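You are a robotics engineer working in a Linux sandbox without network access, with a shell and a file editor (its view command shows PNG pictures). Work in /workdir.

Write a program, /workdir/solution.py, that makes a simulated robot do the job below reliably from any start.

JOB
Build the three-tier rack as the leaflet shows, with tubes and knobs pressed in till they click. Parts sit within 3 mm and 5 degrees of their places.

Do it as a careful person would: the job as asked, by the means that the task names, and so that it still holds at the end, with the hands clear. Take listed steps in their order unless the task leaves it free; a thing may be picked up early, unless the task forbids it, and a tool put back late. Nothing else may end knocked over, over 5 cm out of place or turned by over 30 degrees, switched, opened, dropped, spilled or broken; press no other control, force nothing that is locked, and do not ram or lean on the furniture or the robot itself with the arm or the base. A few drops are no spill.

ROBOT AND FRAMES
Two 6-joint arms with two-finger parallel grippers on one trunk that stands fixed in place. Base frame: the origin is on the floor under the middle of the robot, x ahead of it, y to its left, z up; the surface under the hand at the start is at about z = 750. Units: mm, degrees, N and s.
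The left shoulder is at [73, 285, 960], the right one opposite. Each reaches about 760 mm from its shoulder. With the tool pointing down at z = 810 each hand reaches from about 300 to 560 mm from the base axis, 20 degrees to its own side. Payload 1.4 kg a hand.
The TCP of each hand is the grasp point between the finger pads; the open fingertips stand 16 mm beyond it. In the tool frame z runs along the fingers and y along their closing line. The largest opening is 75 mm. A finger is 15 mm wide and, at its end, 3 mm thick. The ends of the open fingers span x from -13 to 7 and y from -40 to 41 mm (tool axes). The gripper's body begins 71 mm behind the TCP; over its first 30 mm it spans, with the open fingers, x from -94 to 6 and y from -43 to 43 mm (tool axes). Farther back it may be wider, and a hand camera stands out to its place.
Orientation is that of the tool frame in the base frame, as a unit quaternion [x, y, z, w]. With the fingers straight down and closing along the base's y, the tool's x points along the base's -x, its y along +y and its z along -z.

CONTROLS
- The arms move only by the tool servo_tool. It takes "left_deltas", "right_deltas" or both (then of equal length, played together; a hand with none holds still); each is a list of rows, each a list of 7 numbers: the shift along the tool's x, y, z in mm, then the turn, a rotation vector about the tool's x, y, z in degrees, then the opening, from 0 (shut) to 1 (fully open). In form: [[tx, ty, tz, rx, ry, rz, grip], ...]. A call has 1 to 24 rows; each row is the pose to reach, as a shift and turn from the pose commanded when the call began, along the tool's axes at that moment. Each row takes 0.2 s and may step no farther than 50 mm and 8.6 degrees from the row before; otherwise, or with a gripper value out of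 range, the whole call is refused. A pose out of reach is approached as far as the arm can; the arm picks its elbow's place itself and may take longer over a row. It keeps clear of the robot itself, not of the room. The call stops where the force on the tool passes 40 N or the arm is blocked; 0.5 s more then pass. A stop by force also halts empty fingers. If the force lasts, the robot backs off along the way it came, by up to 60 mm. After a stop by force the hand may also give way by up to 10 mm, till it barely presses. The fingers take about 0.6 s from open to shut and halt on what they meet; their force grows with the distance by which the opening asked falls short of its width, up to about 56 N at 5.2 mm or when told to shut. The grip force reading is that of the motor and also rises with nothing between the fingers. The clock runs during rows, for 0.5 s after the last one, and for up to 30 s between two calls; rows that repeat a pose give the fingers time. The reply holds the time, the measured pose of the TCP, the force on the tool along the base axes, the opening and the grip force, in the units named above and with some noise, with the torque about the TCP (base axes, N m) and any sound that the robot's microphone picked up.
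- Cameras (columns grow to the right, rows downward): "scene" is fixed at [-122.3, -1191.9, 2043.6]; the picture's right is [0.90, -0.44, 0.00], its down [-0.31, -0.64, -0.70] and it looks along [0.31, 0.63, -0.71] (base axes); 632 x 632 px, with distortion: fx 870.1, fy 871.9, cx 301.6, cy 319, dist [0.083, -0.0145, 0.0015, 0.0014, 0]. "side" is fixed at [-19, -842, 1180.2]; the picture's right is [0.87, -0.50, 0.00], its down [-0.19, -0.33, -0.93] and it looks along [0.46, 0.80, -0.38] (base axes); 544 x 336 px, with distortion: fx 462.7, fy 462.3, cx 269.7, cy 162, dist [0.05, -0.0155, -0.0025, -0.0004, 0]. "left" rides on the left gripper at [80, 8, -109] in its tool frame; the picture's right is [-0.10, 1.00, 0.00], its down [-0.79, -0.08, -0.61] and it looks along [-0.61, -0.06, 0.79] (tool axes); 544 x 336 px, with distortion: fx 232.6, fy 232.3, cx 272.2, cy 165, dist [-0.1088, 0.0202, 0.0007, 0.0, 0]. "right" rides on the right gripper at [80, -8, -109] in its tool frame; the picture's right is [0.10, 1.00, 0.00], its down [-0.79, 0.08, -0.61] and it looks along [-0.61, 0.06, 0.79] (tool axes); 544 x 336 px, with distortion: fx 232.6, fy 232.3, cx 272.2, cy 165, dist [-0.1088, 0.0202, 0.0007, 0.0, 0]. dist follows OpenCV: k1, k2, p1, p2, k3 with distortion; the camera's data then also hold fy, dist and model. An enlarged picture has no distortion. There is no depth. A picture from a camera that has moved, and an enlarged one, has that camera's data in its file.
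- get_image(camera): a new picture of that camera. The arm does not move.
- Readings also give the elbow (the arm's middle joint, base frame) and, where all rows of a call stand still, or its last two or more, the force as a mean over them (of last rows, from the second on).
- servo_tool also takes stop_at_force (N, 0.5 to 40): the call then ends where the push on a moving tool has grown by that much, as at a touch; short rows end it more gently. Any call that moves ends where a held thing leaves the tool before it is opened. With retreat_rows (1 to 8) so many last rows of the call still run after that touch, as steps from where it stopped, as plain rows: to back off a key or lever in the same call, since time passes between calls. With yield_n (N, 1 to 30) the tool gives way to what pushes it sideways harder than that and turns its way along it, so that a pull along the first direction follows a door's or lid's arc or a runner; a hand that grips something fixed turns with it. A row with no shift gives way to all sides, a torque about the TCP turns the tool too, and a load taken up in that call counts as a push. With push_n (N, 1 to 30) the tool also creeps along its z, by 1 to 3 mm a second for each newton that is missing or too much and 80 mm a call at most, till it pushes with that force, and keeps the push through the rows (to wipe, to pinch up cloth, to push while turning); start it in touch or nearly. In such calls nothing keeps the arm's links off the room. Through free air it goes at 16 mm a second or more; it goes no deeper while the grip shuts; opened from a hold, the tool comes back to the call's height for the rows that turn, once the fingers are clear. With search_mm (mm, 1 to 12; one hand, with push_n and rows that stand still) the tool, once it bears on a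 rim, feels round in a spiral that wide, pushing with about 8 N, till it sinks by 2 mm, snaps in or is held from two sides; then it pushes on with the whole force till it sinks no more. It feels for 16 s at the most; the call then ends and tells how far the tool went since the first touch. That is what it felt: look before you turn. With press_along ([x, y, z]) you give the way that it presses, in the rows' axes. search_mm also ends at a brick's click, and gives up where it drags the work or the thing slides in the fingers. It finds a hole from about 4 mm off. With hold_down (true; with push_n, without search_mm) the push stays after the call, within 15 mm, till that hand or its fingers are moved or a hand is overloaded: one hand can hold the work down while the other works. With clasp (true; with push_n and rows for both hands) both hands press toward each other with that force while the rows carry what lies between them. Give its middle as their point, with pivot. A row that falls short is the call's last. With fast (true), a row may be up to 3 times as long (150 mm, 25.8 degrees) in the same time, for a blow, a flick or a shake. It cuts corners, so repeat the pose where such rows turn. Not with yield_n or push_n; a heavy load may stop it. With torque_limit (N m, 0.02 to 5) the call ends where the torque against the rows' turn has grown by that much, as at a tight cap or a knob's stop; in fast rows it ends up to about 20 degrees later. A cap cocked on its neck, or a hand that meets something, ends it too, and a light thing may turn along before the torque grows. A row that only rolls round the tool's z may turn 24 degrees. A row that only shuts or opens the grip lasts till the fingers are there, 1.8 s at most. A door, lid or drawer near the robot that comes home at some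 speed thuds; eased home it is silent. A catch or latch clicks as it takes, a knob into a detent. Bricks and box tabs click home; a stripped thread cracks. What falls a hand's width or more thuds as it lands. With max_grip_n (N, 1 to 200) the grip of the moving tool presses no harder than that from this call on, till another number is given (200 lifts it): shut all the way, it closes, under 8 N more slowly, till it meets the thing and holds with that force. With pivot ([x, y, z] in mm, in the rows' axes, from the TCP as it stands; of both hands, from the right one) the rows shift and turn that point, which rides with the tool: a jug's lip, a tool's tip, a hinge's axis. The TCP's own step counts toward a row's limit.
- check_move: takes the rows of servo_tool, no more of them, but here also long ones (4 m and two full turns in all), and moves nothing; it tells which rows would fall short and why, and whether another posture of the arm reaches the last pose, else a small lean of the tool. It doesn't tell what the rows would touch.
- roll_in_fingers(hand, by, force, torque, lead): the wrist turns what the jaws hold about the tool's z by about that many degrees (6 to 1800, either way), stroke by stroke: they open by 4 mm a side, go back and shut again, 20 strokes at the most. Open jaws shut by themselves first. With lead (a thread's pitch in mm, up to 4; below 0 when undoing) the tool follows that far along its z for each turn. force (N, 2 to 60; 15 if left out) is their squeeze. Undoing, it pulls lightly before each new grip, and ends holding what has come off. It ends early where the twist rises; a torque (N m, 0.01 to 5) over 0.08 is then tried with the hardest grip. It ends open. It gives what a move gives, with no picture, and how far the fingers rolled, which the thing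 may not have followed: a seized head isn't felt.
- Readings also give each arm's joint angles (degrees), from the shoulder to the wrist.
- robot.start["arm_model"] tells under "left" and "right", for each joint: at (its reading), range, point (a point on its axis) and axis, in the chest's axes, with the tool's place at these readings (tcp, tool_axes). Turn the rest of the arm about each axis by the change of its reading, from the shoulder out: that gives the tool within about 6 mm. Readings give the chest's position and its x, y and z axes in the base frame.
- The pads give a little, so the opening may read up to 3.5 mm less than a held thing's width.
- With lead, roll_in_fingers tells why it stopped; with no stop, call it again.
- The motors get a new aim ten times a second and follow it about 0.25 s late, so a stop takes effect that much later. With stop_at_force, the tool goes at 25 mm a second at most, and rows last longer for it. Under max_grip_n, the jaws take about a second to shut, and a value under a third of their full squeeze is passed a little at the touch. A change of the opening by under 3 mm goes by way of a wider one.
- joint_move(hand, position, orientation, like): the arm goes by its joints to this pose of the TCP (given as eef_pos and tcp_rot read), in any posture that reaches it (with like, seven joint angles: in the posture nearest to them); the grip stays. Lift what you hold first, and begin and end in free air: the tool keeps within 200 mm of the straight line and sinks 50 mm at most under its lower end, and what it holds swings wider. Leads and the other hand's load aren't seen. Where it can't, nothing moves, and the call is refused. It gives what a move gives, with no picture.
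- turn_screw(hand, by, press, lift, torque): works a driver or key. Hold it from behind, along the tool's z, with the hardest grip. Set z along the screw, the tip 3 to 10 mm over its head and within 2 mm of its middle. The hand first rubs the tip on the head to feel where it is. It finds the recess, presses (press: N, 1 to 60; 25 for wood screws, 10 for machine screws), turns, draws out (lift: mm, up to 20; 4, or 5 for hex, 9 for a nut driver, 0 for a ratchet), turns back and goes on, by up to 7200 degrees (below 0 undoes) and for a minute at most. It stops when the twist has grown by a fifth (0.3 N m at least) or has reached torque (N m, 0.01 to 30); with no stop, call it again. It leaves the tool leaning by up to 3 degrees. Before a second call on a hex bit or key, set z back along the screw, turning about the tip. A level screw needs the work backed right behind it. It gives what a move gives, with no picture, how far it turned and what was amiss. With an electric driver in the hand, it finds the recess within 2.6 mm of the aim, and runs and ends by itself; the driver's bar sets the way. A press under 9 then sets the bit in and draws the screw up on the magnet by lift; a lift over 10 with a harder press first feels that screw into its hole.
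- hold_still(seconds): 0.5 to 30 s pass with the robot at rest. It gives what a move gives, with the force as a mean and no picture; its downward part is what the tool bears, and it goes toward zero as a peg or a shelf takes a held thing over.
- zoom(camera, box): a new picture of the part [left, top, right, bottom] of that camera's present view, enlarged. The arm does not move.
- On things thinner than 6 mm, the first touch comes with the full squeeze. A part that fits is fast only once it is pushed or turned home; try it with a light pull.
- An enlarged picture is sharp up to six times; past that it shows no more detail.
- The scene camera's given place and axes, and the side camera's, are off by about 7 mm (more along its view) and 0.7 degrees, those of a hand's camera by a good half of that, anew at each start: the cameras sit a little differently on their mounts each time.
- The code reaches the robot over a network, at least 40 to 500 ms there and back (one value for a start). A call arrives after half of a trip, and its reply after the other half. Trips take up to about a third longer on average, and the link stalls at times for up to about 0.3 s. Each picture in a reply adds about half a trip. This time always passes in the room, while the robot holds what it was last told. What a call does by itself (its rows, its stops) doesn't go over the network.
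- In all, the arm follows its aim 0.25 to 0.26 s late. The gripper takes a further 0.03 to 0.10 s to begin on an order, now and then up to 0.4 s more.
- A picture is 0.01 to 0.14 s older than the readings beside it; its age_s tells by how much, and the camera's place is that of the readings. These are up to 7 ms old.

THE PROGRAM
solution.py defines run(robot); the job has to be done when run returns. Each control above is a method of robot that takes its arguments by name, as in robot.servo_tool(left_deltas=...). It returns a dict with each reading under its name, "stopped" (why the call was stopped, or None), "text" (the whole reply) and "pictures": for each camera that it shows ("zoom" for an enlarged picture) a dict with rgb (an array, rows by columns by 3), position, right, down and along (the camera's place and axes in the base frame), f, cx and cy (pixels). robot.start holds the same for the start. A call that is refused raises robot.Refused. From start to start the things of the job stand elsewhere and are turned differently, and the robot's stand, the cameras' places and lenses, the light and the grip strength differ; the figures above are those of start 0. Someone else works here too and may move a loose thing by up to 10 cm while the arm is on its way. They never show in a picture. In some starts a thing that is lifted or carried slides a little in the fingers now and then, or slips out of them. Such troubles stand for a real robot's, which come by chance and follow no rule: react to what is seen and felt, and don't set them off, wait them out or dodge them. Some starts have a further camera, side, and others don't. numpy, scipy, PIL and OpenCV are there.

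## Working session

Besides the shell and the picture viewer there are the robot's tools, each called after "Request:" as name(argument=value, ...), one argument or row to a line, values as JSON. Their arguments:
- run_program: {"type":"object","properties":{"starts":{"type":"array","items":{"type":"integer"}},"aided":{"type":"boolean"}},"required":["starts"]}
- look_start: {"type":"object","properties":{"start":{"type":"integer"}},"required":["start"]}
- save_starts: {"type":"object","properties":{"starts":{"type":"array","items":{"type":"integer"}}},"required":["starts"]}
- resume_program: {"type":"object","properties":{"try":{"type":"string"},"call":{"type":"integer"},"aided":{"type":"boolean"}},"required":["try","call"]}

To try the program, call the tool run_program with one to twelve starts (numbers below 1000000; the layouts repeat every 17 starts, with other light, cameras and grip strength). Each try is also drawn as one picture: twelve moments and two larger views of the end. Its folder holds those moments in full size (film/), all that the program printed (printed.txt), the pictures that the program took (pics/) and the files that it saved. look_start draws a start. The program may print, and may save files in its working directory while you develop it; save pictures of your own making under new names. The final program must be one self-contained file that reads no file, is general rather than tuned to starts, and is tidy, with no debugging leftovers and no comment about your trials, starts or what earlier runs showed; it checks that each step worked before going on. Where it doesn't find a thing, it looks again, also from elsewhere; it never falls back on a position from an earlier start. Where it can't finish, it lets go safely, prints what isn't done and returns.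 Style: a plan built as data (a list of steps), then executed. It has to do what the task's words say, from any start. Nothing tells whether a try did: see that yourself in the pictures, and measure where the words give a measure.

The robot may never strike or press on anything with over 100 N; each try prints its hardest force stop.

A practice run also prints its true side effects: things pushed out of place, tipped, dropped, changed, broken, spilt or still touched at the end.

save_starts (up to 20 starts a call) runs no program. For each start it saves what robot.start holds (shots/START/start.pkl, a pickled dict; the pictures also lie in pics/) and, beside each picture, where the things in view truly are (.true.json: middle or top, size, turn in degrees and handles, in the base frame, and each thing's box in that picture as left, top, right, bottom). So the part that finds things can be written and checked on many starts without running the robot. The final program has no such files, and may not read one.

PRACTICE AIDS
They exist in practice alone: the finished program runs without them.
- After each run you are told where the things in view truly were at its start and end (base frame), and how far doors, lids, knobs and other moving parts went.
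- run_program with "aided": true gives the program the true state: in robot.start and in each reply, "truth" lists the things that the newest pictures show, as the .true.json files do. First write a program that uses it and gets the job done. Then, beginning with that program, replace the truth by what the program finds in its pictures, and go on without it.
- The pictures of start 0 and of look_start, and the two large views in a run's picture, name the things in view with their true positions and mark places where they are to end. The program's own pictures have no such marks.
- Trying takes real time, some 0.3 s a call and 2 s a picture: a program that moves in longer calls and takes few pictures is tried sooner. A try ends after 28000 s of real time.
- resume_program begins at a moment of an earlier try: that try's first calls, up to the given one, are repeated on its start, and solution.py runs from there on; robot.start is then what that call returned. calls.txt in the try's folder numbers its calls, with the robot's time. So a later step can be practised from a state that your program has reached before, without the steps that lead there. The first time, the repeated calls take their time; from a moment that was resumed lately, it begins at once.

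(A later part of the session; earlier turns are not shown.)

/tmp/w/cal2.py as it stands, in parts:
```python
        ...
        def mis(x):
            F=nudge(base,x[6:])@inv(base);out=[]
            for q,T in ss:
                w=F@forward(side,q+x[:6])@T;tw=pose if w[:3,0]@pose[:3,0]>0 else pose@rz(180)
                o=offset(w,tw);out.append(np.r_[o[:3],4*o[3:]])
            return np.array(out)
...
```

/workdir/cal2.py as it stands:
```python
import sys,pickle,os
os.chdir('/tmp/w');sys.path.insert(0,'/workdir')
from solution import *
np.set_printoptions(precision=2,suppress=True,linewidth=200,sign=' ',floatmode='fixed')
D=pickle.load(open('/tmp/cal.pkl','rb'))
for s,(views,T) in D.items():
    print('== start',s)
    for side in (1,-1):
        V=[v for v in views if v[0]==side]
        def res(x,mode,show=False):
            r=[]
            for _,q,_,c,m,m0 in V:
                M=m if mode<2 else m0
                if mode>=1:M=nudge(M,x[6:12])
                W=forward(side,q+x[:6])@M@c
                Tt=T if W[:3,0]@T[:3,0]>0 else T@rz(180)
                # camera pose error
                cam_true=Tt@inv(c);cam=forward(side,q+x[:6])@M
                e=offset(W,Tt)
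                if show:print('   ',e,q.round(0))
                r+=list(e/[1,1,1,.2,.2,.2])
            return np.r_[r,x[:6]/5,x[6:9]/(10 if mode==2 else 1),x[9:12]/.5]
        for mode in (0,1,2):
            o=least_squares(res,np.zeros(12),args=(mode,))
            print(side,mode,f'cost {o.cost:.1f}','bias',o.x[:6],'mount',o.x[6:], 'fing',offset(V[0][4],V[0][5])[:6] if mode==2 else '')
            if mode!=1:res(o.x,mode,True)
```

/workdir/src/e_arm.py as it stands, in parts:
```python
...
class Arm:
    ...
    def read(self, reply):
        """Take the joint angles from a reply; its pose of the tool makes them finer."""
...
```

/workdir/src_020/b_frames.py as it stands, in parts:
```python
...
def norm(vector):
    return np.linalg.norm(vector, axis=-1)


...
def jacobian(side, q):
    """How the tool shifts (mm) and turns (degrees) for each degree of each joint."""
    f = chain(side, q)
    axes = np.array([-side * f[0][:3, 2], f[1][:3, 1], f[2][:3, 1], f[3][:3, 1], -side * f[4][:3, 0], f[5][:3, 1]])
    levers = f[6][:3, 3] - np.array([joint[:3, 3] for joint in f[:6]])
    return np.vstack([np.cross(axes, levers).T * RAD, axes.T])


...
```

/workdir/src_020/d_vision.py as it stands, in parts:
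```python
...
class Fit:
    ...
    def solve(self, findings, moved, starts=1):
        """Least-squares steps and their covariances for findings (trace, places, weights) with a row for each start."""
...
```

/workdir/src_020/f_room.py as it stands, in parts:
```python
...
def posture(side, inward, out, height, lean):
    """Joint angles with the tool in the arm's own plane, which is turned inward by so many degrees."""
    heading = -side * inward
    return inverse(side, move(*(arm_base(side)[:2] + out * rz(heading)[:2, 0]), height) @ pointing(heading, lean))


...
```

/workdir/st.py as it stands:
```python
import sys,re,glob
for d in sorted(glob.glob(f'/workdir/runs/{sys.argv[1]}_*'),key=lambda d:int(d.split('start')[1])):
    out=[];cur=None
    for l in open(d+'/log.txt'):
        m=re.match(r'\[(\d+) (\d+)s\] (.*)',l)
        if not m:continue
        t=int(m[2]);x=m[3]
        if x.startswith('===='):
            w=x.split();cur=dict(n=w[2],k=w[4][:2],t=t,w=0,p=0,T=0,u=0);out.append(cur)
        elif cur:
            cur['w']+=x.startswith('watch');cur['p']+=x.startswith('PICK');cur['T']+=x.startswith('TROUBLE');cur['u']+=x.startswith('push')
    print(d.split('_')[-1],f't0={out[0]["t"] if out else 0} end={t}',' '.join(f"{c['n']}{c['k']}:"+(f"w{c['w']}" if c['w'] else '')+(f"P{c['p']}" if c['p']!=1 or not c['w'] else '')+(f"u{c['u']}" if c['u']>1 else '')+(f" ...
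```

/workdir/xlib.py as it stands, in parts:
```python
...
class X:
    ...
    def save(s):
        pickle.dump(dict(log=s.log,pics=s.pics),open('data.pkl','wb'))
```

```bash
cd /workdir && cat src/j_job.py src/z_dev.py; cat /tmp/w/cal2.py; cat build.sh dryall.sh
```

```text
# ---------------------------------------------------------------- the job

ROUNDS, TROUBLES = 16, 7    # for one step


class Builder(Bench):
    def __init__(self, robot):
        super().__init__(robot)
        self.site, self.trays, self.refusal = None, [], robot.Refused

    def loose(self, kind):
        return [part for part in self.parts if part.kind is kind and part.parent is None and part.seat is None]

    def holder(self):
        return next((arm for arm in self.arms if arm.held), None)

    # ---- deciding

    def planner(self, part, foresee=False):
        """A planner for a part on the bench as it is, or as it will be once the rack stands."""
        if not foresee:
            return Planner(part, self.room([part]))
        room = self.room([p for p in self.parts if p is part or p.kind not in (CUP, KNOB)])
        return Planner(part, room._replace(cloud=np.vstack([room.cloud, rack_cloud(self.site, part.kind is CUP)])))

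    def detour(self, planner, later, goals):
        """The best way to stand a part where it is handier, or else to turn a fallen one to where it can be righted."""
        part = planner.part
        places = free_places(self, part, np.vstack([planner.room.cloud, later.room.cloud]))
        if part.kind is DIVIDER:
            block_is_empty = self.block is not None and not self.loose(TUBE)
            return planner.regrip(self.arms, places + [self.block] * block_is_empty, goals)
        stands = part.kind is not TUBE
        option = planner.detour(self.arms, places, later, goals) if stands else None
        if option is None and part.fall:
            return planner.detour(self.arms, places, planner, table_goals(part.kind, places[:4]) if stands else goals, part.fall)
        return option

    def choose(self, parts, seats):
        """The best way to fill one of the seats with one of the parts, or else to put a part where it is handier."""
        planners = [self.planner(part) for part in sorted(parts, key=lambda p: norm(p.middle() - self.site[:3, 3]))[:4]]
        best = by_cost(option._replace(cost=option.cost + 2 * rank + 0.3 * order)
                       for rank, goals in enumerate(seats) for order, planner in enumerate(planners)
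                       if (option := planner.direct(self.arms, goals)))
        for planner in planners:
            if best is None or best.cost > AWKWARD:
                option = self.detour(planner, planner, sum(seats, []))
                best = by_cost([best, option and option._replace(cost=option.cost + 5)])
        if best is None:
            for part in parts:
                if part.parent is None and part.kind is not GREEN:
                    self.lose(part)
            raise Trouble(f"there is no way to take a {parts[0].kind.name} to its place")
        return best

    def at_hand(self, kind):
        """The parts of a kind to go on with: the one in hand, or else the loose ones."""
        if arm := self.holder():
            if arm.held.kind is kind:
                return [arm.held]
            self.put_away(arm)
        if not self.loose(kind):
            self.search([kind])
        if not self.loose(kind):
            self.phantoms = []
            raise Trouble(f"no {kind.name} is to be seen")
        return self.loose(kind)

    def astray(self, part):
        """Whether a loose part has ended up on the rack or in it."""
        x, y, _ = np.abs(apply(inv(self.site), part.middle()))
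        return x < 115 and y < 55

    def spare_one(self, dividers):
        """All but the divider that best allows the far reach to the top tray."""
        goals, = seat_goals(DIVIDER, top_tray(self.site))
        best = by_cost(self.planner(part).direct(self.arms, goals) for part in dividers)
        return [part for part in dividers if best is None or part is not best.part]

    # ---- taking and letting go

    def pick(self, option):
        """Measure the part from above and take it. Says whether it was still where the option assumed."""
        arm, part, grasp = option.arm, option.part, option.grasp

        def tool(height=0.0):
            return move(z=height) @ part.world() @ grasp.pose

        def stayed(expected, shift):
            change = offset(tool(), expected)
            return norm(change[:3]) < shift and norm(change[3:]) < 7

        expected = tool()
        with arm.heading_for(expected):
            self.travel(arm, arm.joints(tool(HOVER)))
            arm.set_grip(grasp.opening)
            if self.locate(arm, part) is not part or not stayed(expected, 12):
                return False
            arm.trust_look()
            expected = tool()
            arm.slide(tool(HOVER - 15), tool(22))
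            arm.settle(2.0)
            arm.slide(tool(), pace=6)
            arm.settle(1.5)
            seen = self.fit([self.view(arm, part.corners(12))], [part])
            if not (stayed(expected, 5) if seen else arm.setbacks_near(expected)):
                arm.rise(HOVER)
                raise Trouble(f"the {part.kind.name} is not between the fingers")
            self.lift(arm, part, grasp)
        return True

    def lift(self, arm, part, grasp):
        """Shut the fingers on a part, raise it, and measure how it sits in them."""
        taken = arm.take(part, grasp)
        arm.rise(HOVER)
        if not taken:
            self.lose(part)
            self.phantoms.append(part)
            raise Trouble(f"the fingers did not close on the {part.kind.name}")
        arm.check_hold()
        self.fit([self.view(arm, part.corners(12))], [part])

    def set_down(self, arm, goal, regrip=None):
        """Stand the part in hand on the table and measure it there, or take it up again at once with another grasp."""
        part = arm.held

        def tool(height):
            return move(z=height) @ goal.pose @ inv(part.pose)

        with arm.heading_for(tool(0)):
            self.travel(arm, arm.joints(tool(HOVER)))
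            arm.check_hold()
            self.fit([self.view(arm, part.corners(12))], [part])
            arm.slide(tool(HOVER - 15), tool(12))
            arm.settle(1.5)
            arm.slide(tool(-4), pace=4)
        arm.let_go()
        if regrip:
            arm.slide(part.world() @ regrip.pose, pace=5)
            arm.settle(1.5)
            self.lift(arm, part, regrip)
        else:
            arm.rise(HOVER)
            self.locate(arm, part)

    def put_away(self, arm):
        """Stand the part in hand at any free place."""
        planner, kind = self.planner(arm.held), arm.held.kind
        places, fall = free_places(self, arm.held, planner.room.cloud), arm.held.fall and arm.held.attitude()
        lying = [Goal(move(*place) @ posture, None) for place in places for posture in kind.postures(30, fall)]
        option = planner.direct([arm], lying if fall else table_goals(kind, places))
        if option is None:
            raise Trouble(f"there is no place to put the {kind.name} down")
        self.set_down(arm, option.goal)

    def carry_out(self, option):
        """Take the part, unless it is in hand, and put it where the option says. Says whether it is now seated."""
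        if option.arm.held or self.pick(option):
            if option.goal.tray:
                Fitting(self, option.arm, option.goal).run()
                return True
            self.set_down(option.arm, option.goal, option.regrip)
        return False

    # ---- the actions of the plan; each makes one move at most and says whether its step is done

    def clear_site(self, step):
        """Move the parts of a kind out from where the rack is to stand."""
        footprint = KDTree(rack_cloud(self.site)[:, :2])
        for part in self.at_hand(step.kind):
            if part.parent or footprint.query(apply(part.world(), part.shape.cloud)[:, :2])[0].min() < 22:
                goals = sum(seat_goals(step.kind, top_tray(self.site)), [])
                option = self.detour(self.planner(part), self.planner(part, foresee=True), goals)
                if option is None:
                    raise Trouble(f"a {part.kind.name} is in the way and cannot be moved")
                return self.carry_out(option)
        return True

    def found_rack(self, step):
        """Stand the green tray level at the site."""
        tray, = self.at_hand(step.kind)
        pose = tray.world()
        turn = min(angle_between(pose[:3, 0], sign * self.site[:3, 0]) for sign in (1, -1))
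        if tray.parent or norm(pose[:3, 3] - self.site[:3, 3]) > 14 or turn > 8 or angle_between(pose[:3, 2], UP) > 2.5:
            return self.carry_out(self.choose([tray], [[Goal(self.site @ twin, None) for twin in GREEN.twins()]]))
        tray.seat, tray.drift = Goal(pose, None), RACK_DRIFT
        self.site, self.trays = pose, [tray]
        return True

    def lay_ready(self, step):
        """While there is still room, put the parts of a kind where each can go straight to its seat on the top tray."""
        seats = seat_goals(step.kind, top_tray(self.site))
        planners = {part: self.planner(part, foresee=True) for part in self.at_hand(step.kind)}
        for goals in seats[:len(planners)]:
            best = None if self.holder() else by_cost(planner.direct(self.arms, goals) for planner in planners.values())
            if best is None or best.cost > HANDY:
                option = by_cost(self.detour(self.planner(part), planner, goals) for part, planner in planners.items())
                if option and (self.holder() or option.cost < (best.cost - 2 if best else LOST_CAUSE)):
                    return self.carry_out(option)
            if best:
                del planners[best.part]
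        return not self.holder()

    def fill_seat(self, step):
        """Put one more part of a kind into its seat."""
        tray = self.trays[step.tier]
        seats = seat_goals(step.kind, tray, [part for part in self.parts if part.parent is tray])
        self.site, parts = self.trays[0].world(), self.at_hand(step.kind)
        parts = [part for part in parts if self.astray(part)] or parts
        option = self.choose(self.spare_one(parts) if step.kind is DIVIDER and len(parts) > 1 else parts, seats)
        seated = self.carry_out(option)
        if seated and step.kind in TRAYS:
            self.trays.append(option.part)
        return seated

    # ---- running the plan

    def prepare(self):
        self.calibrate()
        self.survey()
        self.site = choose_site(self, self.at_hand(GREEN)[0])

    def perform(self, step):
        """Repeat a step's action till it is done, backing off after any trouble."""
        troubles = 0
        for _ in range(ROUNDS):
            try:
                self.back_off()
                if getattr(self, step.action)(step):
                    return
            except (Trouble, self.refusal) as trouble:
                troubles += 1
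                print("Starting over:", trouble)
                if troubles == TROUBLES:
                    break
        if step.needed:
            raise Trouble(f"the {step.kind.name} did not get to its place")

    def back_off(self):
        """Get the hands into free air, and look for whatever has been lost."""
        for arm in self.arms:
            if arm.held and not arm.holds():
                self.lose(arm.held)
                arm.held = None
                arm.set_grip(arm.grasp.opening)
            if self.room([arm.held]).clearance(arm, arm.q, arm.opening, arm.load()) < 8:
                arm.relax()
                arm.rise(55)
        if self.lost and not self.holder():
            kinds, self.lost = [part.kind for part in self.lost], []
            self.search(kinds)

    def finish(self):
        """Put down whatever is still in hand, and take the hands away."""
        for _ in range(3):
            try:
                self.back_off()
                if arm := self.holder():
                    self.put_away(arm)
                for arm in self.arms:
                    self.park(arm)
                return
            except (Trouble, self.refusal) as trouble:
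                print("Clearing the hands again:", trouble)


def run(robot):
    builder, to_do = Builder(robot), list(PLAN)
    try:
        builder.prepare()
        while to_do:
            builder.perform(to_do[0])
            del to_do[0]
    except (Trouble, robot.Refused) as trouble:
        print("Giving up:", trouble)
    builder.finish()
    missing = [f"{step.kind.name} (tier {step.tier + 1})" for step in to_do if step.needed]
    print("Not in place: " + ", ".join(missing) if missing else "The rack is built.")
# ================================================================ DEV ONLY
import pickle as _pk, time as _tm, os as _os, traceback as _tb, sys as _sys
np.set_printoptions(precision=1, suppress=True, linewidth=170, sign=' ')
class _D: log=None; n=0; calls=0; t=0; fits=0; truth={}; save=True; pics=[]
def L(*a):
    if _D.log is None:_D.log=open('log.txt','w')
    print(f'[{_D.calls} {_D.t:.0f}s]',*a,file=_D.log,flush=True)
class _Rec:
    keep=True
    def __init__(s,r):s._r=r;s.start=r.start;s.Refused=r.Refused;s._f=open('rec.pkl' if s.keep else '/dev/null','wb');s._keep('start',{},r.start)
    def _keep(s,name,kw,rep):
        _D.t=rep.get('time_s',_D.t);d=dict(rep);d.pop('text',None)
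        d['pictures']={k:{**p,'rgb':cv2.imencode('.png',p['rgb'])[1]} for k,p in (rep.get('pictures') or {}).items() if k in('left','right','zoom')}
        _pk.dump((name,kw,d),s._f);s._f.flush()
        for t in rep.get('truth') or []:_D.truth.setdefault(t['name'],[]).append(t)
    def __getattr__(s,name):
        def f(**kw):
            rep=getattr(s._r,name)(**kw);_D.calls+=1;s._keep(name,kw,rep)
            if rep.get('stopped') or rep.get('heard'):L(name,'STOP',rep.get('stopped'),'HEARD',rep.get('heard'))
            return rep
        return f
def draw_fit(f,name):
    ims=[]
    for v in f.views:
        im=(255*(np.clip(v.image[:,:,::-1],0,255)/255)**.6).astype(np.uint8).copy()
        for t in f.traces:
            if t.view is v:
                e=t.rows@f.step;w=t.window(.6);pl,st=t.match(e,w/2)
                for u,ok in zip(t.pixels+t.normals*e[:,None],(abs(pl-e)<w)&(st>.4)):cv2.circle(im,tuple(np.round(u*16).astype(int)),12,(0,255,0) if ok else (0,0,255),-1,cv2.LINE_AA,4)
        ims.append(cv2.resize(im,(544,336)))
    cv2.imwrite(name,np.hstack(ims),[cv2.IMWRITE_JPEG_QUALITY,85])
_Fit=Fit.__init__
def _fit(s,views,parts,scenery=(),rank=0):
    t=_tm.process_time();_Fit(s,views,parts,scenery,rank);_D.fits+=1
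    nm=lambda p:getattr(getattr(p,'kind',None),'name','fingers').split()[0]
    if views[0].lens.distortion is None or nm(parts[0])=='fingers':
        L(f'  fit{_D.fits} r{rank} {_tm.process_time()-t:.2f}s s{s.surprise():.1f}',*[f'{nm(p)} {s.quality(p):.2f}'+str([f"{a:.2f}/{len(t.points)}" for t,a in s.shares.items() if t.part is p]).replace("'","") for p in parts],parts[0].world()[:3,3],f'col {colour_share(views[0],parts[0]):.2f}' if hasattr(parts[0],'kind') else '')
        if _D.save:draw_fit(s,f'f{_D.fits:03d}.jpg')
Fit.__init__=_fit
_sb=Bench.solve_bias
def _solve(s,sights,tray):
    w=_sb(s,sights,tray);L('bias',*[np.r_[a.bias,offset(a.footing@move(*arm_base(a.side)),move(*arm_base(a.side)))[:5]].round(1).tolist() for a in s.arms],w,tray.pose[:3,3]);return w
Bench.solve_bias=_solve
def show_parts(b):
    for p in b.parts:
        T=p.world();L('part',p.kind.name,p.middle(),f'yaw {bearing(T[:3,0]):.1f} tilt {angle_between(T[:3,2],UP):.1f} bottom {p.bottom():.1f}')
def _wrap(cls,name,after=None,before=None):
    f=getattr(cls,name)
    def g(s,*a,**k):
        if before:before(s,*a,**k)
        r=f(s,*a,**k)
        if after:after(s,r,*a,**k)
        return r
    setattr(cls,name,g)
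def _tool(T):
    return f'{T[:3,3]} hd {bearing(-T[:3,0]+T[:3,2]*1e-3):.0f} lean {angle_between(T[:3,2],-UP):.0f}'
def _opt(o):
    return f'{o.part.kind.name} at {o.part.middle()} {o.arm.name} cost {o.cost:.1f} pick {_tool(o.part.world()@o.grasp.pose)} place {_tool(o.goal.world()@o.grasp.pose)} {"seat" if o.goal.tray else "TABLE"}'
_wrap(Builder,'pick',lambda s,r,o:L('picked',r,f'open {o.arm.opening:.1f}','inhand',offset(inv(o.part.pose),o.grasp.pose) if r else ''),lambda s,o:L('PICK',_opt(o)))
_wrap(Fitting,'watch',lambda s,r:L('watch',len(s.eyes),str(r).replace('\n',''),'rot',offset(inv(s.goal.world())@s.part.world(),np.eye(4))[3:],'miss',s.arm.miss()[:3],'inhand',offset(inv(s.part.pose),s.arm.grasp.pose) if s.arm.held else '','aim',s.aim))
_wrap(Arm,'push',lambda s,r,f,p:L('push',f,s.hand.pose[:3,3],s.heard))
_wrap(Arm,'set_grip',lambda s,r,o:L('grip',s.name,o,f'{s.opening:.1f}','miss',s.miss()))
_wrap(Bench,'travel',lambda s,r,a,q:L('travel',a.name,_tool(a.hand.pose),'miss',a.miss()[:3]))
def _surveyed(s,r):
    show_parts(s);L('missing',{k.name:s.missing(k) for k in KINDS if s.missing(k)})
_wrap(Bench,'survey',_surveyed)
def draw_map(s,name):
    im=cv2.cvtColor((60+np.clip(s.space,0,40)*2+80*(s.space>0)).astype(np.uint8),cv2.COLOR_GRAY2BGR);im=cv2.resize(im,None,fx=3,fy=3,interpolation=0)
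    for c,col in [(s.fixtures,(0,120,200)),(rack_cloud(s.site)[::5],(255,0,0))]+[(apply(p.world(),p.shape.cloud),(0,0,255)) for p in s.parts]:
        for u in ((c[:,:2]-[BENCH[0][0],BENCH[1][0]])*3/MAP_CELL+1).astype(int):cv2.circle(im,tuple(u),0,col)
    cv2.imwrite(name,im.transpose(1,0,2)[::-1,::-1])
class _P(_pk.Pickler):
    def persistent_id(s,o):
        if isinstance(o,Kind):return 'K'+o.name
        if isinstance(o,Shape):return 'S'+[k.name for k in KINDS if k.shape is o][0]
        if isinstance(o,_Rec):return 'R'
        if isinstance(o,type) and issubclass(o,Exception):return 'CTrouble'
        if isinstance(o,type) and o.__module__==__name__:return 'C'+o.__name__
class _U(_pk.Unpickler):
    def persistent_load(s,i):
        if i=='R':return s.robot
        if i[0]=='C':return globals()[i[1:]]
        k=[k for k in KINDS if k.name==i[1:]][0];return k if i[0]=='K' else k.shape
def load_state(path,robot=None):
    u=_U(open(path,'rb'));u.robot=robot;return u.load()
def _save(s,n):
    _P(open(f'state_{_D.calls:04d}.pkl','wb')).dump((n,_D.calls,s))
def _act(name):
    f=getattr(Builder,name)
    def act(s,step):
        _save(s,_D.n)
        try:return f(s,step)
        except Trouble as e:L('TROUBLE',repr(e),'|'.join(f.name for f in _tb.extract_tb(e.__traceback__)[1:] if f.name not in('g','f')));raise
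    setattr(Builder,name,act)
for _n in {s.action for s in PLAN}:_act(_n)
_perform=Builder.perform
def _per(s,step):
    if _D.n<0:draw_map(s,'map.png');L('site',s.site[:3,3],bearing(s.site[:3,0]));_D.n=0
    L('======== STEP',_D.n,step.action,step.kind.name,step.tier)
    _perform(s,step)
    _D.n+=1
    if _D.n>=_D.stop:raise SystemExit
Builder.perform=_per
_run=run
def run(robot):
    t=_tm.process_time();R=_Rec(robot);_D.n=-1
    cfg={};exec(open('/workdir/dev.cfg').read(),cfg);_D.stop=cfg.get('stop',99)
    if cfg.get('exp'):
        g=dict(globals());exec(open(cfg['exp']).read(),g);return g['exp'](R)
    if cfg.get('peek'):
        for c in ('left','right'):robot.get_image(camera=c)
        for c,bx in cfg['peek'].items():robot.zoom(camera=c,box=bx)
        return
    try:
        if robot.start['time_s']>0:
            import glob
            best=None
            for path in cfg['resume']:
                st=load_state(path,R)
                d=sum(norm(np.delete(np.array(robot.start[a.name+'_joint angles']),2)-a.reading) for a in st[2].arms) if 'left_joint angles' in robot.start else 0
                if best is None or d<best[0]:best=(d,st,path)
            _D.n,_D.calls,b=best[1];L('resume',best[2],best[0])
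            for step in PLAN[_D.n:]:b.perform(step)
            b.finish()
        else:_run(R)
    except SystemExit:pass
    except Exception:L(_tb.format_exc());print(_tb.format_exc()[-400:])
    import resource;print(f'step {_D.n} calls {_D.calls} sim {_D.t:.0f}s cpu {_tm.process_time()-t:.0f}s mem {resource.getrusage(0).ru_maxrss//1024}')
from st import *
import pickle,json
R=pickle.load(open('/workdir/sights.pkl','rb'));seen=set()
for name,(sights,tp,mounts,nom) in R.items():
    n=int(name.split('start')[1])%17
    if n in seen:continue
    seen.add(n)
    t=[t for t in json.load(open(f'/workdir/shots/{n}/pics/000_scene.true.json'))['things'] if 'green' in t['name']][0]
    pose=move(*t['centre'][:2],796)@rz(t['yaw'])
    for side in (1,-1):
        ss=[(q,T) for s,q,T in sights if s==side];base=move(*arm_base(side))
        sig=np.r_[1.2,1,1,4,4,4,15,15,15,.4,.6,.01]
        def mis(x):
            F=nudge(base,x[6:])@inv(base);out=[]
            for q,T in ss:
                w=F@forward(side,q+x[:6])@T;tw=pose if w[:3,0]@pose[:3,0]>0 else pose@rz(180)
                o=offset(w,tw);out.append(np.r_[o[:3],4*o[3:]])
            return np.array(out)
        def res(u):
            m=mis(u*sig);m=m/(1+(norm(m)[:,None]/3)**2)**.3;return np.r_[m.ravel(),u]
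        x=least_squares(res,np.zeros(12)).x*sig;F=nudge(base,x[6:])@inv(base)
        e=[offset(F@forward(side,q+x[:6]),forward(side,q)) for q,_ in ss]
        print(n,side,x[:6],x[6:11],'mis',norm(mis(x)).round(0).astype(int),'tcp',np.mean(e,0)[:3])
#!/bin/bash
# build.sh [final]
cd /workdir
if [ "$1" = final ]; then cat src/[a-y]_*.py > solution.py; else cat src/*.py > solution.py; fi
python3 -m py_compile solution.py
#!/bin/bash
cd /workdir; for n in ${@:-0 1 2 3 4 5 6 7 8 9 10 11 12 13 14 15 16}; do echo $n; done | xargs -P2 -I{} sh -c 'timeout 250 python3 dry.py {} 2>&1 | grep -v "^Starting" | tail -3 || echo {} timeout' | sed -u 's/ diR[0-9.]* tuR[0-9.]* tuR[0-9.]* tuR[0-9.]* tuR[0-9.]*//g'
```

```bash
cd /tmp/w && cat st.py | head -30; python3 cal2.py
```

```text
import sys,os,glob;sys.path.insert(0,'/workdir');os.chdir('/tmp/w')
import solution as S
from solution import *
S._D.save=False;S.L=lambda *a:None
def load(run,which=-1):
    fs=sorted(glob.glob(f'/workdir/runs/{run}/state_*.pkl'));f=fs[which] if which<=0 else [x for x in fs if int(x[-8:-4])>=which][0]
    class R:Refused=KeyError
    n,calls,b=load_state(f,R);return b
def why(pl,arm,T,o):
    q=arm.reach(T)
    if strain(q)==math.inf:return None
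    l,h=arm_spheres(arm.side,q)
    return f'str {strain(q):.1f} guard {guard_gap(arm.side,q-arm.bias,o):.0f} own {sphere_gap(np.vstack([l[-2:],h]),l[:3])+10:.0f} all {pl.room.clearance(arm,q,o):.0f}'
2 1 [ 0.5  0.4  0.2  0.1  3.5  3. ] [-0.5 -4.2  0.7  0.1 -0.4] mis [ 1  2  2  2  2  2] tcp [-0.5  1.2 -1.1]
2 -1 [-0.3 -0.6  0.9  5.2 -1.   2.2] [21.2 -1.1 -9.3 -0.2 -0.4] mis [ 15   2   1   2   2   2] tcp [  5.1 -17.9 -17.2]
3 1 [-0.3  0.1 -0.   1.3  0.7 -0.3] [ 1.5 -1.6 -2.2  0.1 -0.2] mis [ 1  1  1  2  3  1] tcp [ 1.3  5.  -3.4]
3 -1 [-0.7  0.4  0.2 -2.9 -2.6 -4. ] [-11.3  -2.1   1.2  -0.3  -0.5] mis [ 1  1  1  2  3  1] tcp [-1.8  4.1  0.8]
4 1 [ 0.2  0.2  0.4  0.2  0.7  2.5] [ 0.6  3.4 -0.   0.1 -0.1] mis [ 2  1  2  2  2  2] tcp [-1.9  3.6 -3.4]
4 -1 [-0.4  0.1  0.1 -0.2 -2.3  0.8] [ 1.5 -6.6  1.5 -0.5  0.3] mis [ 1  1  2  1  2  1] tcp [-0.9 -3.  -3.5]
6 1 [ 0.3 -0.1  0.4 -0.  -0.5  6.4] [ 2.1  8.2  0.1  0.2 -0. ] mis [ 1  2  2  1  2  2] tcp [-3.3  2.6 -1.8]
6 -1 [-0.2  0.2  0.7 -0.3  0.2 -0.2] [-0.8  0.4  2.6 -0.4 -0.3] mis [ 2  1  2  1  1  1] tcp [-0.7 -2.6 -2.8]
7 1 [-0.3 -0.4  0.4  0.2 -0.3 -0.3] [ 0.8 -0.6  1.   0.4  0.3] mis [ 2  2  3  1  2  2] tcp [-0.5  2.2 -2.2]
7 -1 [ 0.6  0.4  0.4 -0.9  1.1 -1.6] [-1.9 -1.1  1.9 -0.1 -0.4] mis [ 1  2  1  1  1  2] tcp [-0.7  0.2 -0.4]
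8 1 [-0.2  0.   0.6  0.4 -0.9 -1.6] [ 3.6  3.3  1.3 -0.1 -0.1] mis [ 1  1  3  1  1  3] tcp [-0.2  5.1 -1.7]
8 -1 [ 0.1  0.1  0.2 -1.5 -0.8  4.6] [-3.7 -7.2  3.3 -0.3  0.1] mis [ 1  2  2  1  1  1] tcp [-3.8  0.6  1.2]
1 1 [-0.4  0.   0.5  2.2 -0.4  2.6] [ 8.8 -0.3 -2.8  0.3 -0.5] mis [ 2  1  2  1  3  1] tcp [-0.4  5.  -6.5]
1 -1 [-0.5  0.   0.  -1.5 -2.4  0.5] [-6.5 -6.8  2.6 -0.5  0.3] mis [ 1  2  3  3  1  2] tcp [-4.9 -0.5 -0.5]
11 1 [ 0.9 -0.3  0.1  3.1  1.8  0.4] [14.6  2.8 -2.   0.3  0.3] mis [ 1  2  2  1  1  1] tcp [ 4.2 10.  -6.6]
11 -1 [-0.5  0.5  0.4  5.4 -1.3  1.6] [21.6 -2.  -4.4 -0.6 -0.4] mis [ 10   2   3   2   2   0] tcp [  2.6 -14.6 -13.2]
14 1 [-0.2  0.6  0.2 -0.6  0.8 -0.8] [-3.2 -2.3  0.9  0.1 -0.5] mis [ 1  2  1  1  1  1] tcp [-0.2  0.5 -0.8]
14 -1 [ 0.6 -0.1  0.2  3.1  1.2 -4. ] [13.6  0.4 -0.5 -0.2  0.4] mis [ 1  2  1  1  1  1] tcp [ 4.3 -8.8 -8.1]
15 1 [-0.2  0.3  0.2  3.2 -1.3 -1. ] [14.8  4.6 -2.2  0.3 -0.1] mis [ 2  1  2  1  2  2] tcp [ 3.  10.5 -9. ]
15 -1 [-0.7  0.   0.7  0.8  0.1  2.8] [ 0.7  0.7  1.7 -0.4 -0.1] mis [ 1  1  2  1  1  1] tcp [-1.8 -6.2 -5. ]
16 1 [ 0.  -0.3  0.9  0.9  0.6 -3.2] [ 5.3 -3.2  1.9  0.3  0.2] mis [ 2  1  2  1  1  2] tcp [ 1.6  3.9 -3.3]
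16 -1 [-0.5  0.2  0.2  0.4 -1.5 -3.5] [ 1.8 -0.4 -0.3 -0.4 -0.4] mis [ 1  2  1  1  1  1] tcp [ 0.4 -3.  -2.4]
```

```bash
cd /workdir && cat src/d_vision.py
```

```text
# ---------------------------------------------------------------- seeing

class Node:
    """A pose relative to a parent (None is the base frame), with its uncertainty.

    drift is the uncertainty added before each look, for what may have happened since the last one.
    """

    def __init__(self, pose, cov, drift=0.0, parent=None):
        self.pose, self.cov, self.drift, self.parent = pose, cov, drift, parent

    def world(self):
        return self.parent.world() @ self.pose if self.parent else self.pose

    def lineage(self):
        return [self] + (self.parent.lineage() if self.parent else [])


def snapshot(nodes):
    return [(node, node.pose, node.cov) for node in nodes]


def restore(states):
    for node, pose, cov in states:
        node.pose, node.cov = pose, cov


def sigmoid(x):
    return 0.5 + 0.5 * np.tanh(x / 2)


class Lens:
    def __init__(self, picture):
        self.size = np.array(picture["rgb"].shape[1::-1])
        self.focal = np.array([picture["f"], picture.get("fy", picture["f"])], np.float32)
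        self.centre = np.array([picture["cx"], picture["cy"]], np.float32)
        self.distortion = picture.get("dist")

    def pixels(self, points):
        """Where points given in the camera's frame appear."""
        xy = points[..., :2] / np.maximum(points[..., 2:], 1)
        if self.distortion is not None:
            k1, k2, p1, p2 = (float(k) for k in self.distortion[:4])
            x, y = xy[..., 0], xy[..., 1]
            r2 = np.minimum(x * x + y * y, 3)
            gain = 1 + r2 * (k1 + k2 * r2) + 2 * (p1 * y + p2 * x)
            xy = np.stack([x * gain + p2 * r2, y * gain + p1 * r2], -1)
        return xy * self.focal + self.centre

    def covers(self, pixels, border=3):
        return ((pixels > border) & (pixels < self.size - 1 - border)).all(-1)


class View:
    """A picture with the hand that took it, the camera's place on that hand and the grippers in sight."""

    def __init__(self, picture, hand, mount, grippers=(), balance=None):
        self.lens, self.hand, self.mount, self.grippers = Lens(picture), hand, mount, list(grippers)
        self.image = cv2.GaussianBlur(picture["rgb"].astype(np.float32), (0, 0), 0.7)
        self.light = self.image.mean(2)
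        self.ambient = cv2.GaussianBlur(self.light, (0, 0), 6) + 20
        logs = np.log(self.image + 6)
        tint = logs[..., ::2] - logs[..., 1:2]
        self.cast, self.grey = balance or self.table_look(tint)
        self.tint, self.contours = tint - self.cast, None

    def table_look(self, tint):
        """The colour cast and the table's lightness: most of the bright and pale pixels belong to the grey table."""
        pale = tint[::3, ::3][self.light[::3, ::3] > np.median(self.light)]
        counts, a, b = np.histogram2d(*pale.T, bins=40, range=[(-0.3, 0.3)] * 2)
        i, j = np.unravel_index(cv2.GaussianBlur(counts, (0, 0), 2).argmax(), counts.shape)
        cast = np.array([a[i:i + 2].mean(), b[j:j + 2].mean()], np.float32)
        grey = self.light[(norm(tint - cast) < 0.1) & (self.light > 0.3 * np.percentile(self.light, 98))]
        return cast, np.percentile(grey if len(grey) > 500 else self.light, 65)

    def pose(self):
        return self.hand.pose @ self.mount

    def project(self, points):
        return self.lens.pixels(apply(inv(self.pose()), points))

    def likeness(self, colour):
        """For each pixel, from 0 to 1, how much it looks like this colour."""
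        match = sigmoid(6 * (1 - norm((self.tint - np.float32(colour.tint)) / np.float32(colour.leeway))))
        shade = self.light / self.grey
        return match * sigmoid((shade - colour.shade[0]) / 0.05) * sigmoid((colour.shade[1] - shade) / 0.05)

    def slopes(self, pixels, normals, reach):
        """Edge contrast along each normal, in whole pixels from -reach to reach."""
        steps = np.arange(-reach - 0.5, reach + 1, dtype=np.float32)[None, :, None]
        line = (pixels[:, None] + steps * normals[:, None]).astype(np.float32)
        across = (normals[:, None, ::-1] * [1.2, -1.2]).astype(np.float32)
        colours = sum(sample(self.image, line + k * across) for k in (-1, 0, 1)) / 3
        change = np.diff(colours, axis=1)
        shade = change.mean(2)
        tint = change - shade[..., None]
        return np.sqrt(shade ** 2 + 3 * (tint ** 2).sum(2)) / sample(self.ambient, line[:, 1:])

    def contour_maps(self):
        """For eight directions, how near each pixel is to an edge with that normal."""
        if self.contours is None:
            dx, dy = (cv2.Sobel(self.image, -1, *order) / (8 * self.ambient[..., None]) for order in ((1, 0), (0, 1)))
            slopes = []
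            for k in range(8):
                change = dx * math.cos(k * math.pi / 8) + dy * math.sin(k * math.pi / 8)
                shade = change.mean(2)
                slopes.append(np.sqrt(shade ** 2 + 3 * ((change - shade[..., None]) ** 2).sum(2)))
            knee = max(0.025, 3 * float(np.median(slopes[0])))
            clean = [np.maximum(slopes[k] - 1.3 * slopes[k - 4], 0) for k in range(8)]
            self.contours = np.array([cv2.GaussianBlur(cv2.dilate(s / (s + knee), np.ones((3, 3))), (0, 0), 1)
                                      for s in clean])
        return self.contours

    def clear_of(self, solids):
        """1 for the pixels that show none of these solids, else 0."""
        mask = np.ones(self.light.shape, np.uint8)
        for solid, pose in solids:
            corners = apply(inv(self.pose()) @ pose, solid.corners)
            outline = np.linspace(corners[:, None], corners[None], 5).reshape(-1, 3)
            outline = outline[outline[:, 2] > 0.45 * norm(outline)]
            if len(outline) > 2:
                cv2.fillConvexPoly(mask, cv2.convexHull(self.lens.pixels(outline).astype(np.int32)), 0)
        return cv2.erode(mask, np.ones((5, 5))).astype(np.float32)


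def sample(image, pixels):
    return cv2.remap(image, pixels[..., 0], pixels[..., 1], cv2.INTER_LINEAR, borderMode=cv2.BORDER_REPLICATE)


def hidden(points, eye, solids, slack=0.35):
    """Which points have one of the solids between them and the eye."""
    result = np.zeros(len(points), bool)
    rays = eye - points
    for solid, pose in solids:
        towards = apply(pose, solid.middle) - points
        share = np.clip((towards * rays).sum(1) / (rays * rays).sum(1), 0, 1)
        near = np.flatnonzero((norm(towards - share[:, None] * rays) < solid.radius + 1) & ~result)
        if len(near):
            planes = solid.planes @ inv(pose)
            height = points[near] @ planes[:, :3].T + planes[:, 3] + slack
            rate = rays[near] @ planes[:, :3].T + 1e-9
            cut = -height / rate
            result[near] = np.where(rate > 0, cut, 1).min(1) > np.where(rate < 0, cut, 0).max(1)
    return result


def solids_of(parts):
    return [(solid, pose) for part in parts for pose in [part.world()] for solid in part.shape.solids]


def outline(shape, pose, eye):
    """The edge points that a shape doesn't hide itself, their tangents and their weights; creases often don't show."""
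    points, tangents = shape.edges(apply(inv(pose), eye))
    world = apply(pose, points)
    beyond = world + 2.5 * (world - eye) / norm(world - eye)[:, None]
    covered, crease = np.split(hidden(np.vstack([world, beyond]), eye, [(solid, pose) for solid in shape.solids]), 2)
    return points[~covered], tangents[~covered], np.where(crease, 0.3, 1.0)[~covered]


class Trace:
    """The edges of one part in one view: where they should be, and the contrast around them."""

    def __init__(self, view, part, others):
        self.view, self.part = view, part
        pose, eye = part.world(), view.pose()[:3, 3]
        points, tangents, weights = outline(part.shape, pose, eye)
        world = apply(pose, points)
        keep = np.flatnonzero(world[:, 2] > part.sunk_to)
        self.whole = len(keep)
        keep = keep[view.lens.covers(view.project(world[keep]))]
        keep = keep[~hidden(world[keep], eye, others)]
        keep = keep[~hidden(world[keep], eye, view.grippers, -1.0)]
        self.points, self.tangents, self.weights = points[keep], tangents[keep], weights[keep]

    def linearise(self, nodes):
        """Find the pixels, the normals and how far the edges move along them as each node is nudged."""
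        view, pose = self.view, self.part.world()
        world = apply(pose, self.points)
        self.pixels = view.project(world)
        motion = np.stack([view.project(world + 0.1 * axis) - self.pixels for axis in np.eye(3)], 1) / 0.1
        run = np.einsum("ni,nij->nj", self.tangents @ pose[:3, :3].T, motion)
        self.normals = run[:, ::-1] * [-1, 1] / (norm(run)[:, None] + 1e-9)
        pull = np.einsum("nij,nj->ni", motion, self.normals)
        self.scale = float(np.median(norm(pull)))
        self.worth = self.weights * min(1, 50 / self.weights.sum())
        self.rows = np.zeros((len(world), 6 * len(nodes)))
        for node, sign in [(node, 1) for node in self.part.lineage()] + [(view.hand, -1)]:
            axes = node.parent.world()[:3, :3] if node.parent else np.eye(3)
            turn = np.cross(world - node.world()[:3, 3], pull) * RAD
            at = 6 * nodes.index(node)
            self.rows[:, at:at + 6] += sign * np.hstack([pull @ axes, turn @ axes])

    def measure(self, reach):
        """Note the strongest few edges along each normal."""
        self.reach = reach
        slope = self.view.slopes(self.pixels, self.normals, reach)
        knee = max(0.012, 2.5 * float(np.percentile(slope, 35)))
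        before, here, after = slope[:, :-2], slope[:, 1:-1], slope[:, 2:]
        peak = (here >= before) & (here > after)
        self.profile = np.where(peak, here ** 2 / (here ** 2 + knee ** 2), 0)
        places = np.arange(1 - reach, reach) + 0.5 * (before - after) / np.where(peak, before - 2 * here + after, -1e9)
        pull = self.profile * here ** 0.25
        strongest = np.argsort(-pull)[:, :7]
        self.places, self.strength, self.pull = (np.take_along_axis(a, strongest, 1) for a in (places, self.profile, pull))

    def match(self, expected, window):
        """The most likely edge near the expected place of each point: (place, strength)."""
        best = (self.pull * np.exp(-0.5 * ((self.places - expected[..., None]) / window) ** 2)).argmax(-1)
        rows = np.arange(len(self.points))
        return self.places[rows, best], self.strength[rows, best]

    def window(self, mm):
        return max(mm * self.scale, 0.6 + 0.5 * mm)

    def agreement(self, expected):
        """The share of the outline that lies on edges running its way, with all directions counting alike."""
        window = self.window(0.6)
        places, strength = self.match(expected, window / 2)
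        pixels = self.pixels + self.normals * expected[:, None]
        across = self.view.slopes(pixels, self.normals, 2).max(1)
        along = self.view.slopes(pixels, self.normals[:, ::-1] * [1, -1], 1).mean(1)
        found = (np.abs(places - expected) < window) & (strength > 0.4) & (across > 2.5 * along)
        direction = np.rint(np.arctan2(*self.normals.T) * 4 / math.pi).astype(int) % 4
        weights = self.weights / (np.bincount(direction, self.weights)[direction] + 6)
        return float(weights @ found / weights.sum())


def best_shift(traces, sigma, rank):
    """The shift of the whole outline that puts most of it on edges (or the runner-up, by rank)."""
    reach = traces[0].reach
    every = max(1, sum(len(t.points) for t in traces) // 160)
    normals = np.vstack([t.normals[::every] for t in traces]).astype(np.float32)
    blur = max(1.0, 0.7 * traces[0].scale)
    strength = np.vstack([(t.profile * t.weights[:, None])[::every] for t in traces])
    strength = cv2.GaussianBlur(strength, (int(3 * blur) * 2 + 1, 1), blur)
    steps = np.arange(2 - reach, reach - 1, max(1.0, 0.5 * blur), dtype=np.float32)
    shifts = np.stack(np.meshgrid(steps, steps), -1).reshape(-1, 2)
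    shifts = shifts[norm(shifts) < reach - 2]
    columns = np.rint(shifts @ normals.T).astype(int) + reach - 1
    score = strength[np.arange(len(normals)), columns].mean(1) * (1 - 0.03 * (norm(shifts) / sigma) ** 2)
    for _ in range(rank):
        score[norm(shifts - shifts[score.argmax()]) < 4 * blur] = -np.inf
    return shifts[score.argmax()]


class Fit:
    """Moves parts, what carries them and the cameras' hands till the outlines lie on the pictures' edges."""
    PASSES = (((3.0, 2.2), 1, 2), ((1.6, 1.1, 0.7), 40, 4), ((0.7, 0.5), 1, 3))    # windows, starts, rounds

    def __init__(self, views, parts, scenery=(), rank=0):
        self.views, self.parts, self.scenery = views, parts, [*parts, *(p for p in scenery if p not in parts)]
        self.nodes = list(dict.fromkeys([n for p in parts for n in p.lineage()] + [v.hand for v in views]))
        self.before, self.chance = snapshot(self.nodes), np.random.default_rng(0)
        self.prior = block_diag(*(node.cov + node.drift for node in self.nodes))
        self.information = np.linalg.inv(self.prior)
        self.trace()
        self.search(rank)
        for windows, starts, rounds in self.PASSES:
            for _ in range(rounds):
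                if self.refine(windows, starts) < 0.3 * windows[-1]:
                    break
        self.shares = {trace: trace.agreement(trace.rows @ self.step) for trace in self.traces}
        for i, node in enumerate(self.nodes):
            node.cov = self.posterior[6 * i:6 * i + 6, 6 * i:6 * i + 6]

    def trace(self):
        traces = [Trace(view, part, solids_of(p for p in self.scenery if p is not part))
                  for view in self.views for part in self.parts]
        self.traces = [trace for trace in traces if len(trace.points) >= 8]
        for trace in self.traces:
            trace.linearise(self.nodes)

    def moved(self):
        return np.concatenate([offset(node.pose, pose) for node, pose, _ in self.before])

    def solve(self, findings, moved, starts=1):
        """Least-squares steps and their covariances for findings (trace, places, weights) with a row for each start."""
        hessian, gradient = np.tile(self.information, (starts, 1, 1)), np.tile(-self.information @ moved, (starts, 1))
        for trace, places, weights in findings:
            weights = np.atleast_2d(weights * trace.worth / max(0.5, 0.35 * trace.scale) ** 2)
            hessian += (trace.rows.T * weights[:, None]) @ trace.rows
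            gradient += (weights * places) @ trace.rows
        cov = np.linalg.inv(hessian)
        return np.einsum("sij,sj->si", cov, gradient), cov

    def take(self, step):
        for node, change in zip(self.nodes, step.reshape(-1, 6)):
            node.pose = nudge(node.pose, change)

    def search(self, rank):
        """Slide each rigid group of outlines over its picture, as far as its uncertainty allows."""
        groups, findings = {}, []
        for trace in self.traces:
            groups.setdefault((trace.view, trace.part.lineage()[-1]), []).append(trace)
        for traces in groups.values():
            sigma = max(np.percentile(np.sqrt(((t.rows @ self.prior) * t.rows).sum(1)), 80) for t in traces)
            for trace in traces:
                trace.measure(int(np.clip(3 * sigma, 4, 80)) + 2)
            shift = best_shift(traces, sigma, rank)
            findings += [(t, t.normals @ shift, 0.03) for t in traces]
        self.take(self.solve(findings, self.moved())[0][0])

    def refine(self, windows, starts):
        """Draw the outlines to the edges within ever narrower windows, and keep the best of several scattered starts.

        Gives how far they moved.
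        """
        self.trace()
        moved = self.moved()
        scatter = np.linalg.cholesky(self.solve([(t, 0, 0.0006) for t in self.traces], moved)[1][0])
        steps = self.chance.normal(size=(starts, len(moved))) @ scatter.T * np.linspace(0, 1.5, starts)[:, None]
        for trace in self.traces:
            trace.measure(int(2.5 * trace.window(windows[0] + 2 * (starts > 1))) + 3)
        for mm in np.repeat(windows, 2):
            findings = []
            for trace in self.traces:
                expected, window = steps @ trace.rows.T, trace.window(mm)
                places, strength = trace.match(expected, window)
                findings.append((trace, places, strength / (1 + ((places - expected) / window) ** 2 / 2) ** 2))
            steps, cov = self.solve(findings, moved, starts)
        doubt = (((moved + steps) @ self.information) * (moved + steps)).sum(1)
        best = np.argmax(sum(weights @ trace.worth for trace, _, weights in findings) - 0.25 * doubt)
        self.step, self.posterior = steps[best], cov[best]
        self.take(self.step)
        return max([np.abs(trace.rows @ self.step).mean() / trace.scale for trace in self.traces], default=0.0)

    def quality(self, *parts):
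        """How well the outlines of these parts agree with the pictures, from 0 to 1."""
        traces = [trace for trace in self.traces if trace.part in parts]
        return sum(self.shares[t] * len(t.points) for t in traces) / (4 + sum(len(t.points) for t in traces))

    def shown(self, part):
        """The share of a part's outline that the best of the pictures shows."""
        return max([len(t.points) / t.whole for t in self.traces if t.part is part], default=0.0)

    def surprise(self):
        """By how many standard deviations the node that moved most did so."""
        moved = self.moved()
        return math.sqrt((moved * (self.information @ moved)).reshape(-1, 6).sum(1).max())


def colour_share(view, part):
    """How much of the part's area in the picture has the part's colour."""
    points = apply(part.world(), part.shape.inside)
    pixels = view.project(points)
    seen = view.lens.covers(pixels) & (points[:, 2] > part.sunk_to) & ~hidden(points, view.pose()[:3, 3], view.grippers, -1)
    if seen.sum() < 4:
        return 0.0
    return float(sample(view.likeness(part.kind.colour), pixels[seen][None].astype(np.float32)).mean())


def sightings(view, kind, postures, places, count):
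    """The best matches (score, pose) for a kind of part, tried in each posture at each place (x, y, z)."""
    shape, camera = kind.shape, view.pose()
    clear = view.clear_of(view.grippers)
    colour, contours = view.likeness(kind.colour) * clear, view.contour_maps()
    to_camera = camera[:3, :3].astype(np.float32)

    def spots(places, points):
        local = ((places - camera[:3, 3]) @ to_camera).astype(np.float32)[:, None] + (points @ to_camera).astype(np.float32)
        pixels = view.lens.pixels(local)
        x, y = np.clip(np.rint(pixels), 0, view.lens.size - 1).astype(int).transpose(2, 0, 1)
        return y, x, clear[y, x] * view.lens.covers(pixels)

    def colour_score(places, posture):
        y, x, seen = spots(places, apply(posture, shape.inside))
        return (colour[y, x] * seen).sum(1) / np.maximum(seen.sum(1), 0.7 * len(shape.inside))

    places = places[spots(places, apply(postures[0], shape.middle)[None])[2][:, 0] > 0]
    likely = np.max([colour_score(places, p) for p in postures[::max(1, len(postures) // 3)]], 0)
    order = np.argsort(-likely)[:kind.shortlist]
    places = places[order[likely[order] > 0.25]]
    scores = np.zeros((len(places), len(postures)))
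    tiles = np.unique(places[:, :2] // 120, axis=0, return_inverse=True)[1]
    for tile, (k, posture) in itertools.product(np.unique(tiles), enumerate(postures)):
        here = places[tiles == tile]
        pose = move(*here.mean(0)) @ posture
        points, tangents, weights = (a[::max(1, len(a) // 120)] for a in outline(shape, pose, camera[:3, 3]))
        run = view.project(apply(pose, points + tangents)) - view.project(apply(pose, points))
        bins = np.rint(np.arctan2(run[:, 0], -run[:, 1]) * 8 / math.pi).astype(int) % 8
        y, x, seen = spots(here, apply(posture, points))
        edges = (contours[bins, y, x] * seen) @ weights / np.maximum(seen @ weights, 0.7 * weights.sum())
        scores[tiles == tile, k] = edges * np.sqrt(colour_score(here, posture))
    found = []
    while len(found) < count and len(places) and scores.max() > 0.1:
        i, k = np.unravel_index(scores.argmax(), scores.shape)
        found.append((scores[i, k], move(*places[i]) @ postures[k]))
        close = norm(places - places[i]) < max(16, 0.3 * shape.radius)
        alike = [norm(offset(posture, postures[k])[3:]) < 25 for posture in postures]
        scores[np.ix_(close, alike)] = 0
    return found
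```

```bash
cd /tmp/w && cat > cal3.py <<'E'
import io,contextlib
src=open('cal2.py').read().replace("print(n,side,x[:6],x[6:11],'mis',norm(mis(x)).round(0).astype(int),'tcp',np.mean(e,0)[:3])","D.append(np.r_[side,x])")
D=[];exec(src);D=np.array(D);np.save('calD.npy',D)
np.set_printoptions(precision=2,suppress=True)
print('sd',D[:,1:].std(0),'mean',D[:,1:].mean(0))
B=D[:,1:7];F=D[:,7:10].copy();F[:,1]*=D[:,0]
for k in range(3):
    c=np.linalg.solve(B.T@B+0.3*np.eye(6),B.T@F[:,k]);print(k,c,(F[:,k]-B@c).std())
for q in [posture(1,0,300,810,0),posture(1,0,400,900,0),np.array([48.7,26.3,71.4,82,90.3,48.4]),np.array([0,6.7,90,83,90,0])]:
    print(q);print(-jacobian(1,q)[:3])
E
python3 cal3.py
```

```text
sd [ 0.43  0.3   0.26  2.06  1.44  2.7   8.35  3.66  2.78  0.32  0.3   0.  ] mean [-0.09  0.08  0.37  0.84 -0.22  0.32  3.84 -0.72 -0.12 -0.09 -0.11 -0.  ]
0 [ 4.04  0.24  1.68  3.99 -1.09 -0.03] 0.7428768987141774
1 [ 6.27  1.97  1.68  0.03 -2.94  0.58] 1.1433407599089367
2 [ 0.95  1.14  1.71 -1.09  0.03 -0.08] 1.4182861194275178
[ -0.    26.59 112.48  40.93  90.    -0.  ]
[[-0.    2.62  6.74  4.19 -0.    0.  ]
 [ 5.24 -0.   -0.   -0.   -2.9   0.77]
 [-0.    4.89  2.82 -0.77 -0.   -0.  ]]
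[-0.  40.8 67.4 71.8 90.  -0. ]
[[-0.    1.05  4.53  4.19 -0.    0.  ]
 [ 6.98 -0.   -0.   -0.   -2.9   0.77]
 [-0.    6.63  3.62 -0.77 -0.   -0.  ]]
[ 48.7  26.3  71.4  82.   90.3  48.4]
[[ 5.09 -0.26  2.46  2.77 -2.18  0.  ]
 [ 3.73  0.3  -2.81 -3.16 -1.92  0.77]
 [-0.    5.93  3.89 -0.49  0.56 -0.  ]]
[  0.    6.7  90.   83.   90.    0. ]
[[-0.   -0.92  3.66  4.2  -0.    0.  ]
 [ 4.51 -0.   -0.   -0.   -2.9   0.77]
 [-0.    4.16  3.62 -0.75 -0.   -0.  ]]
```

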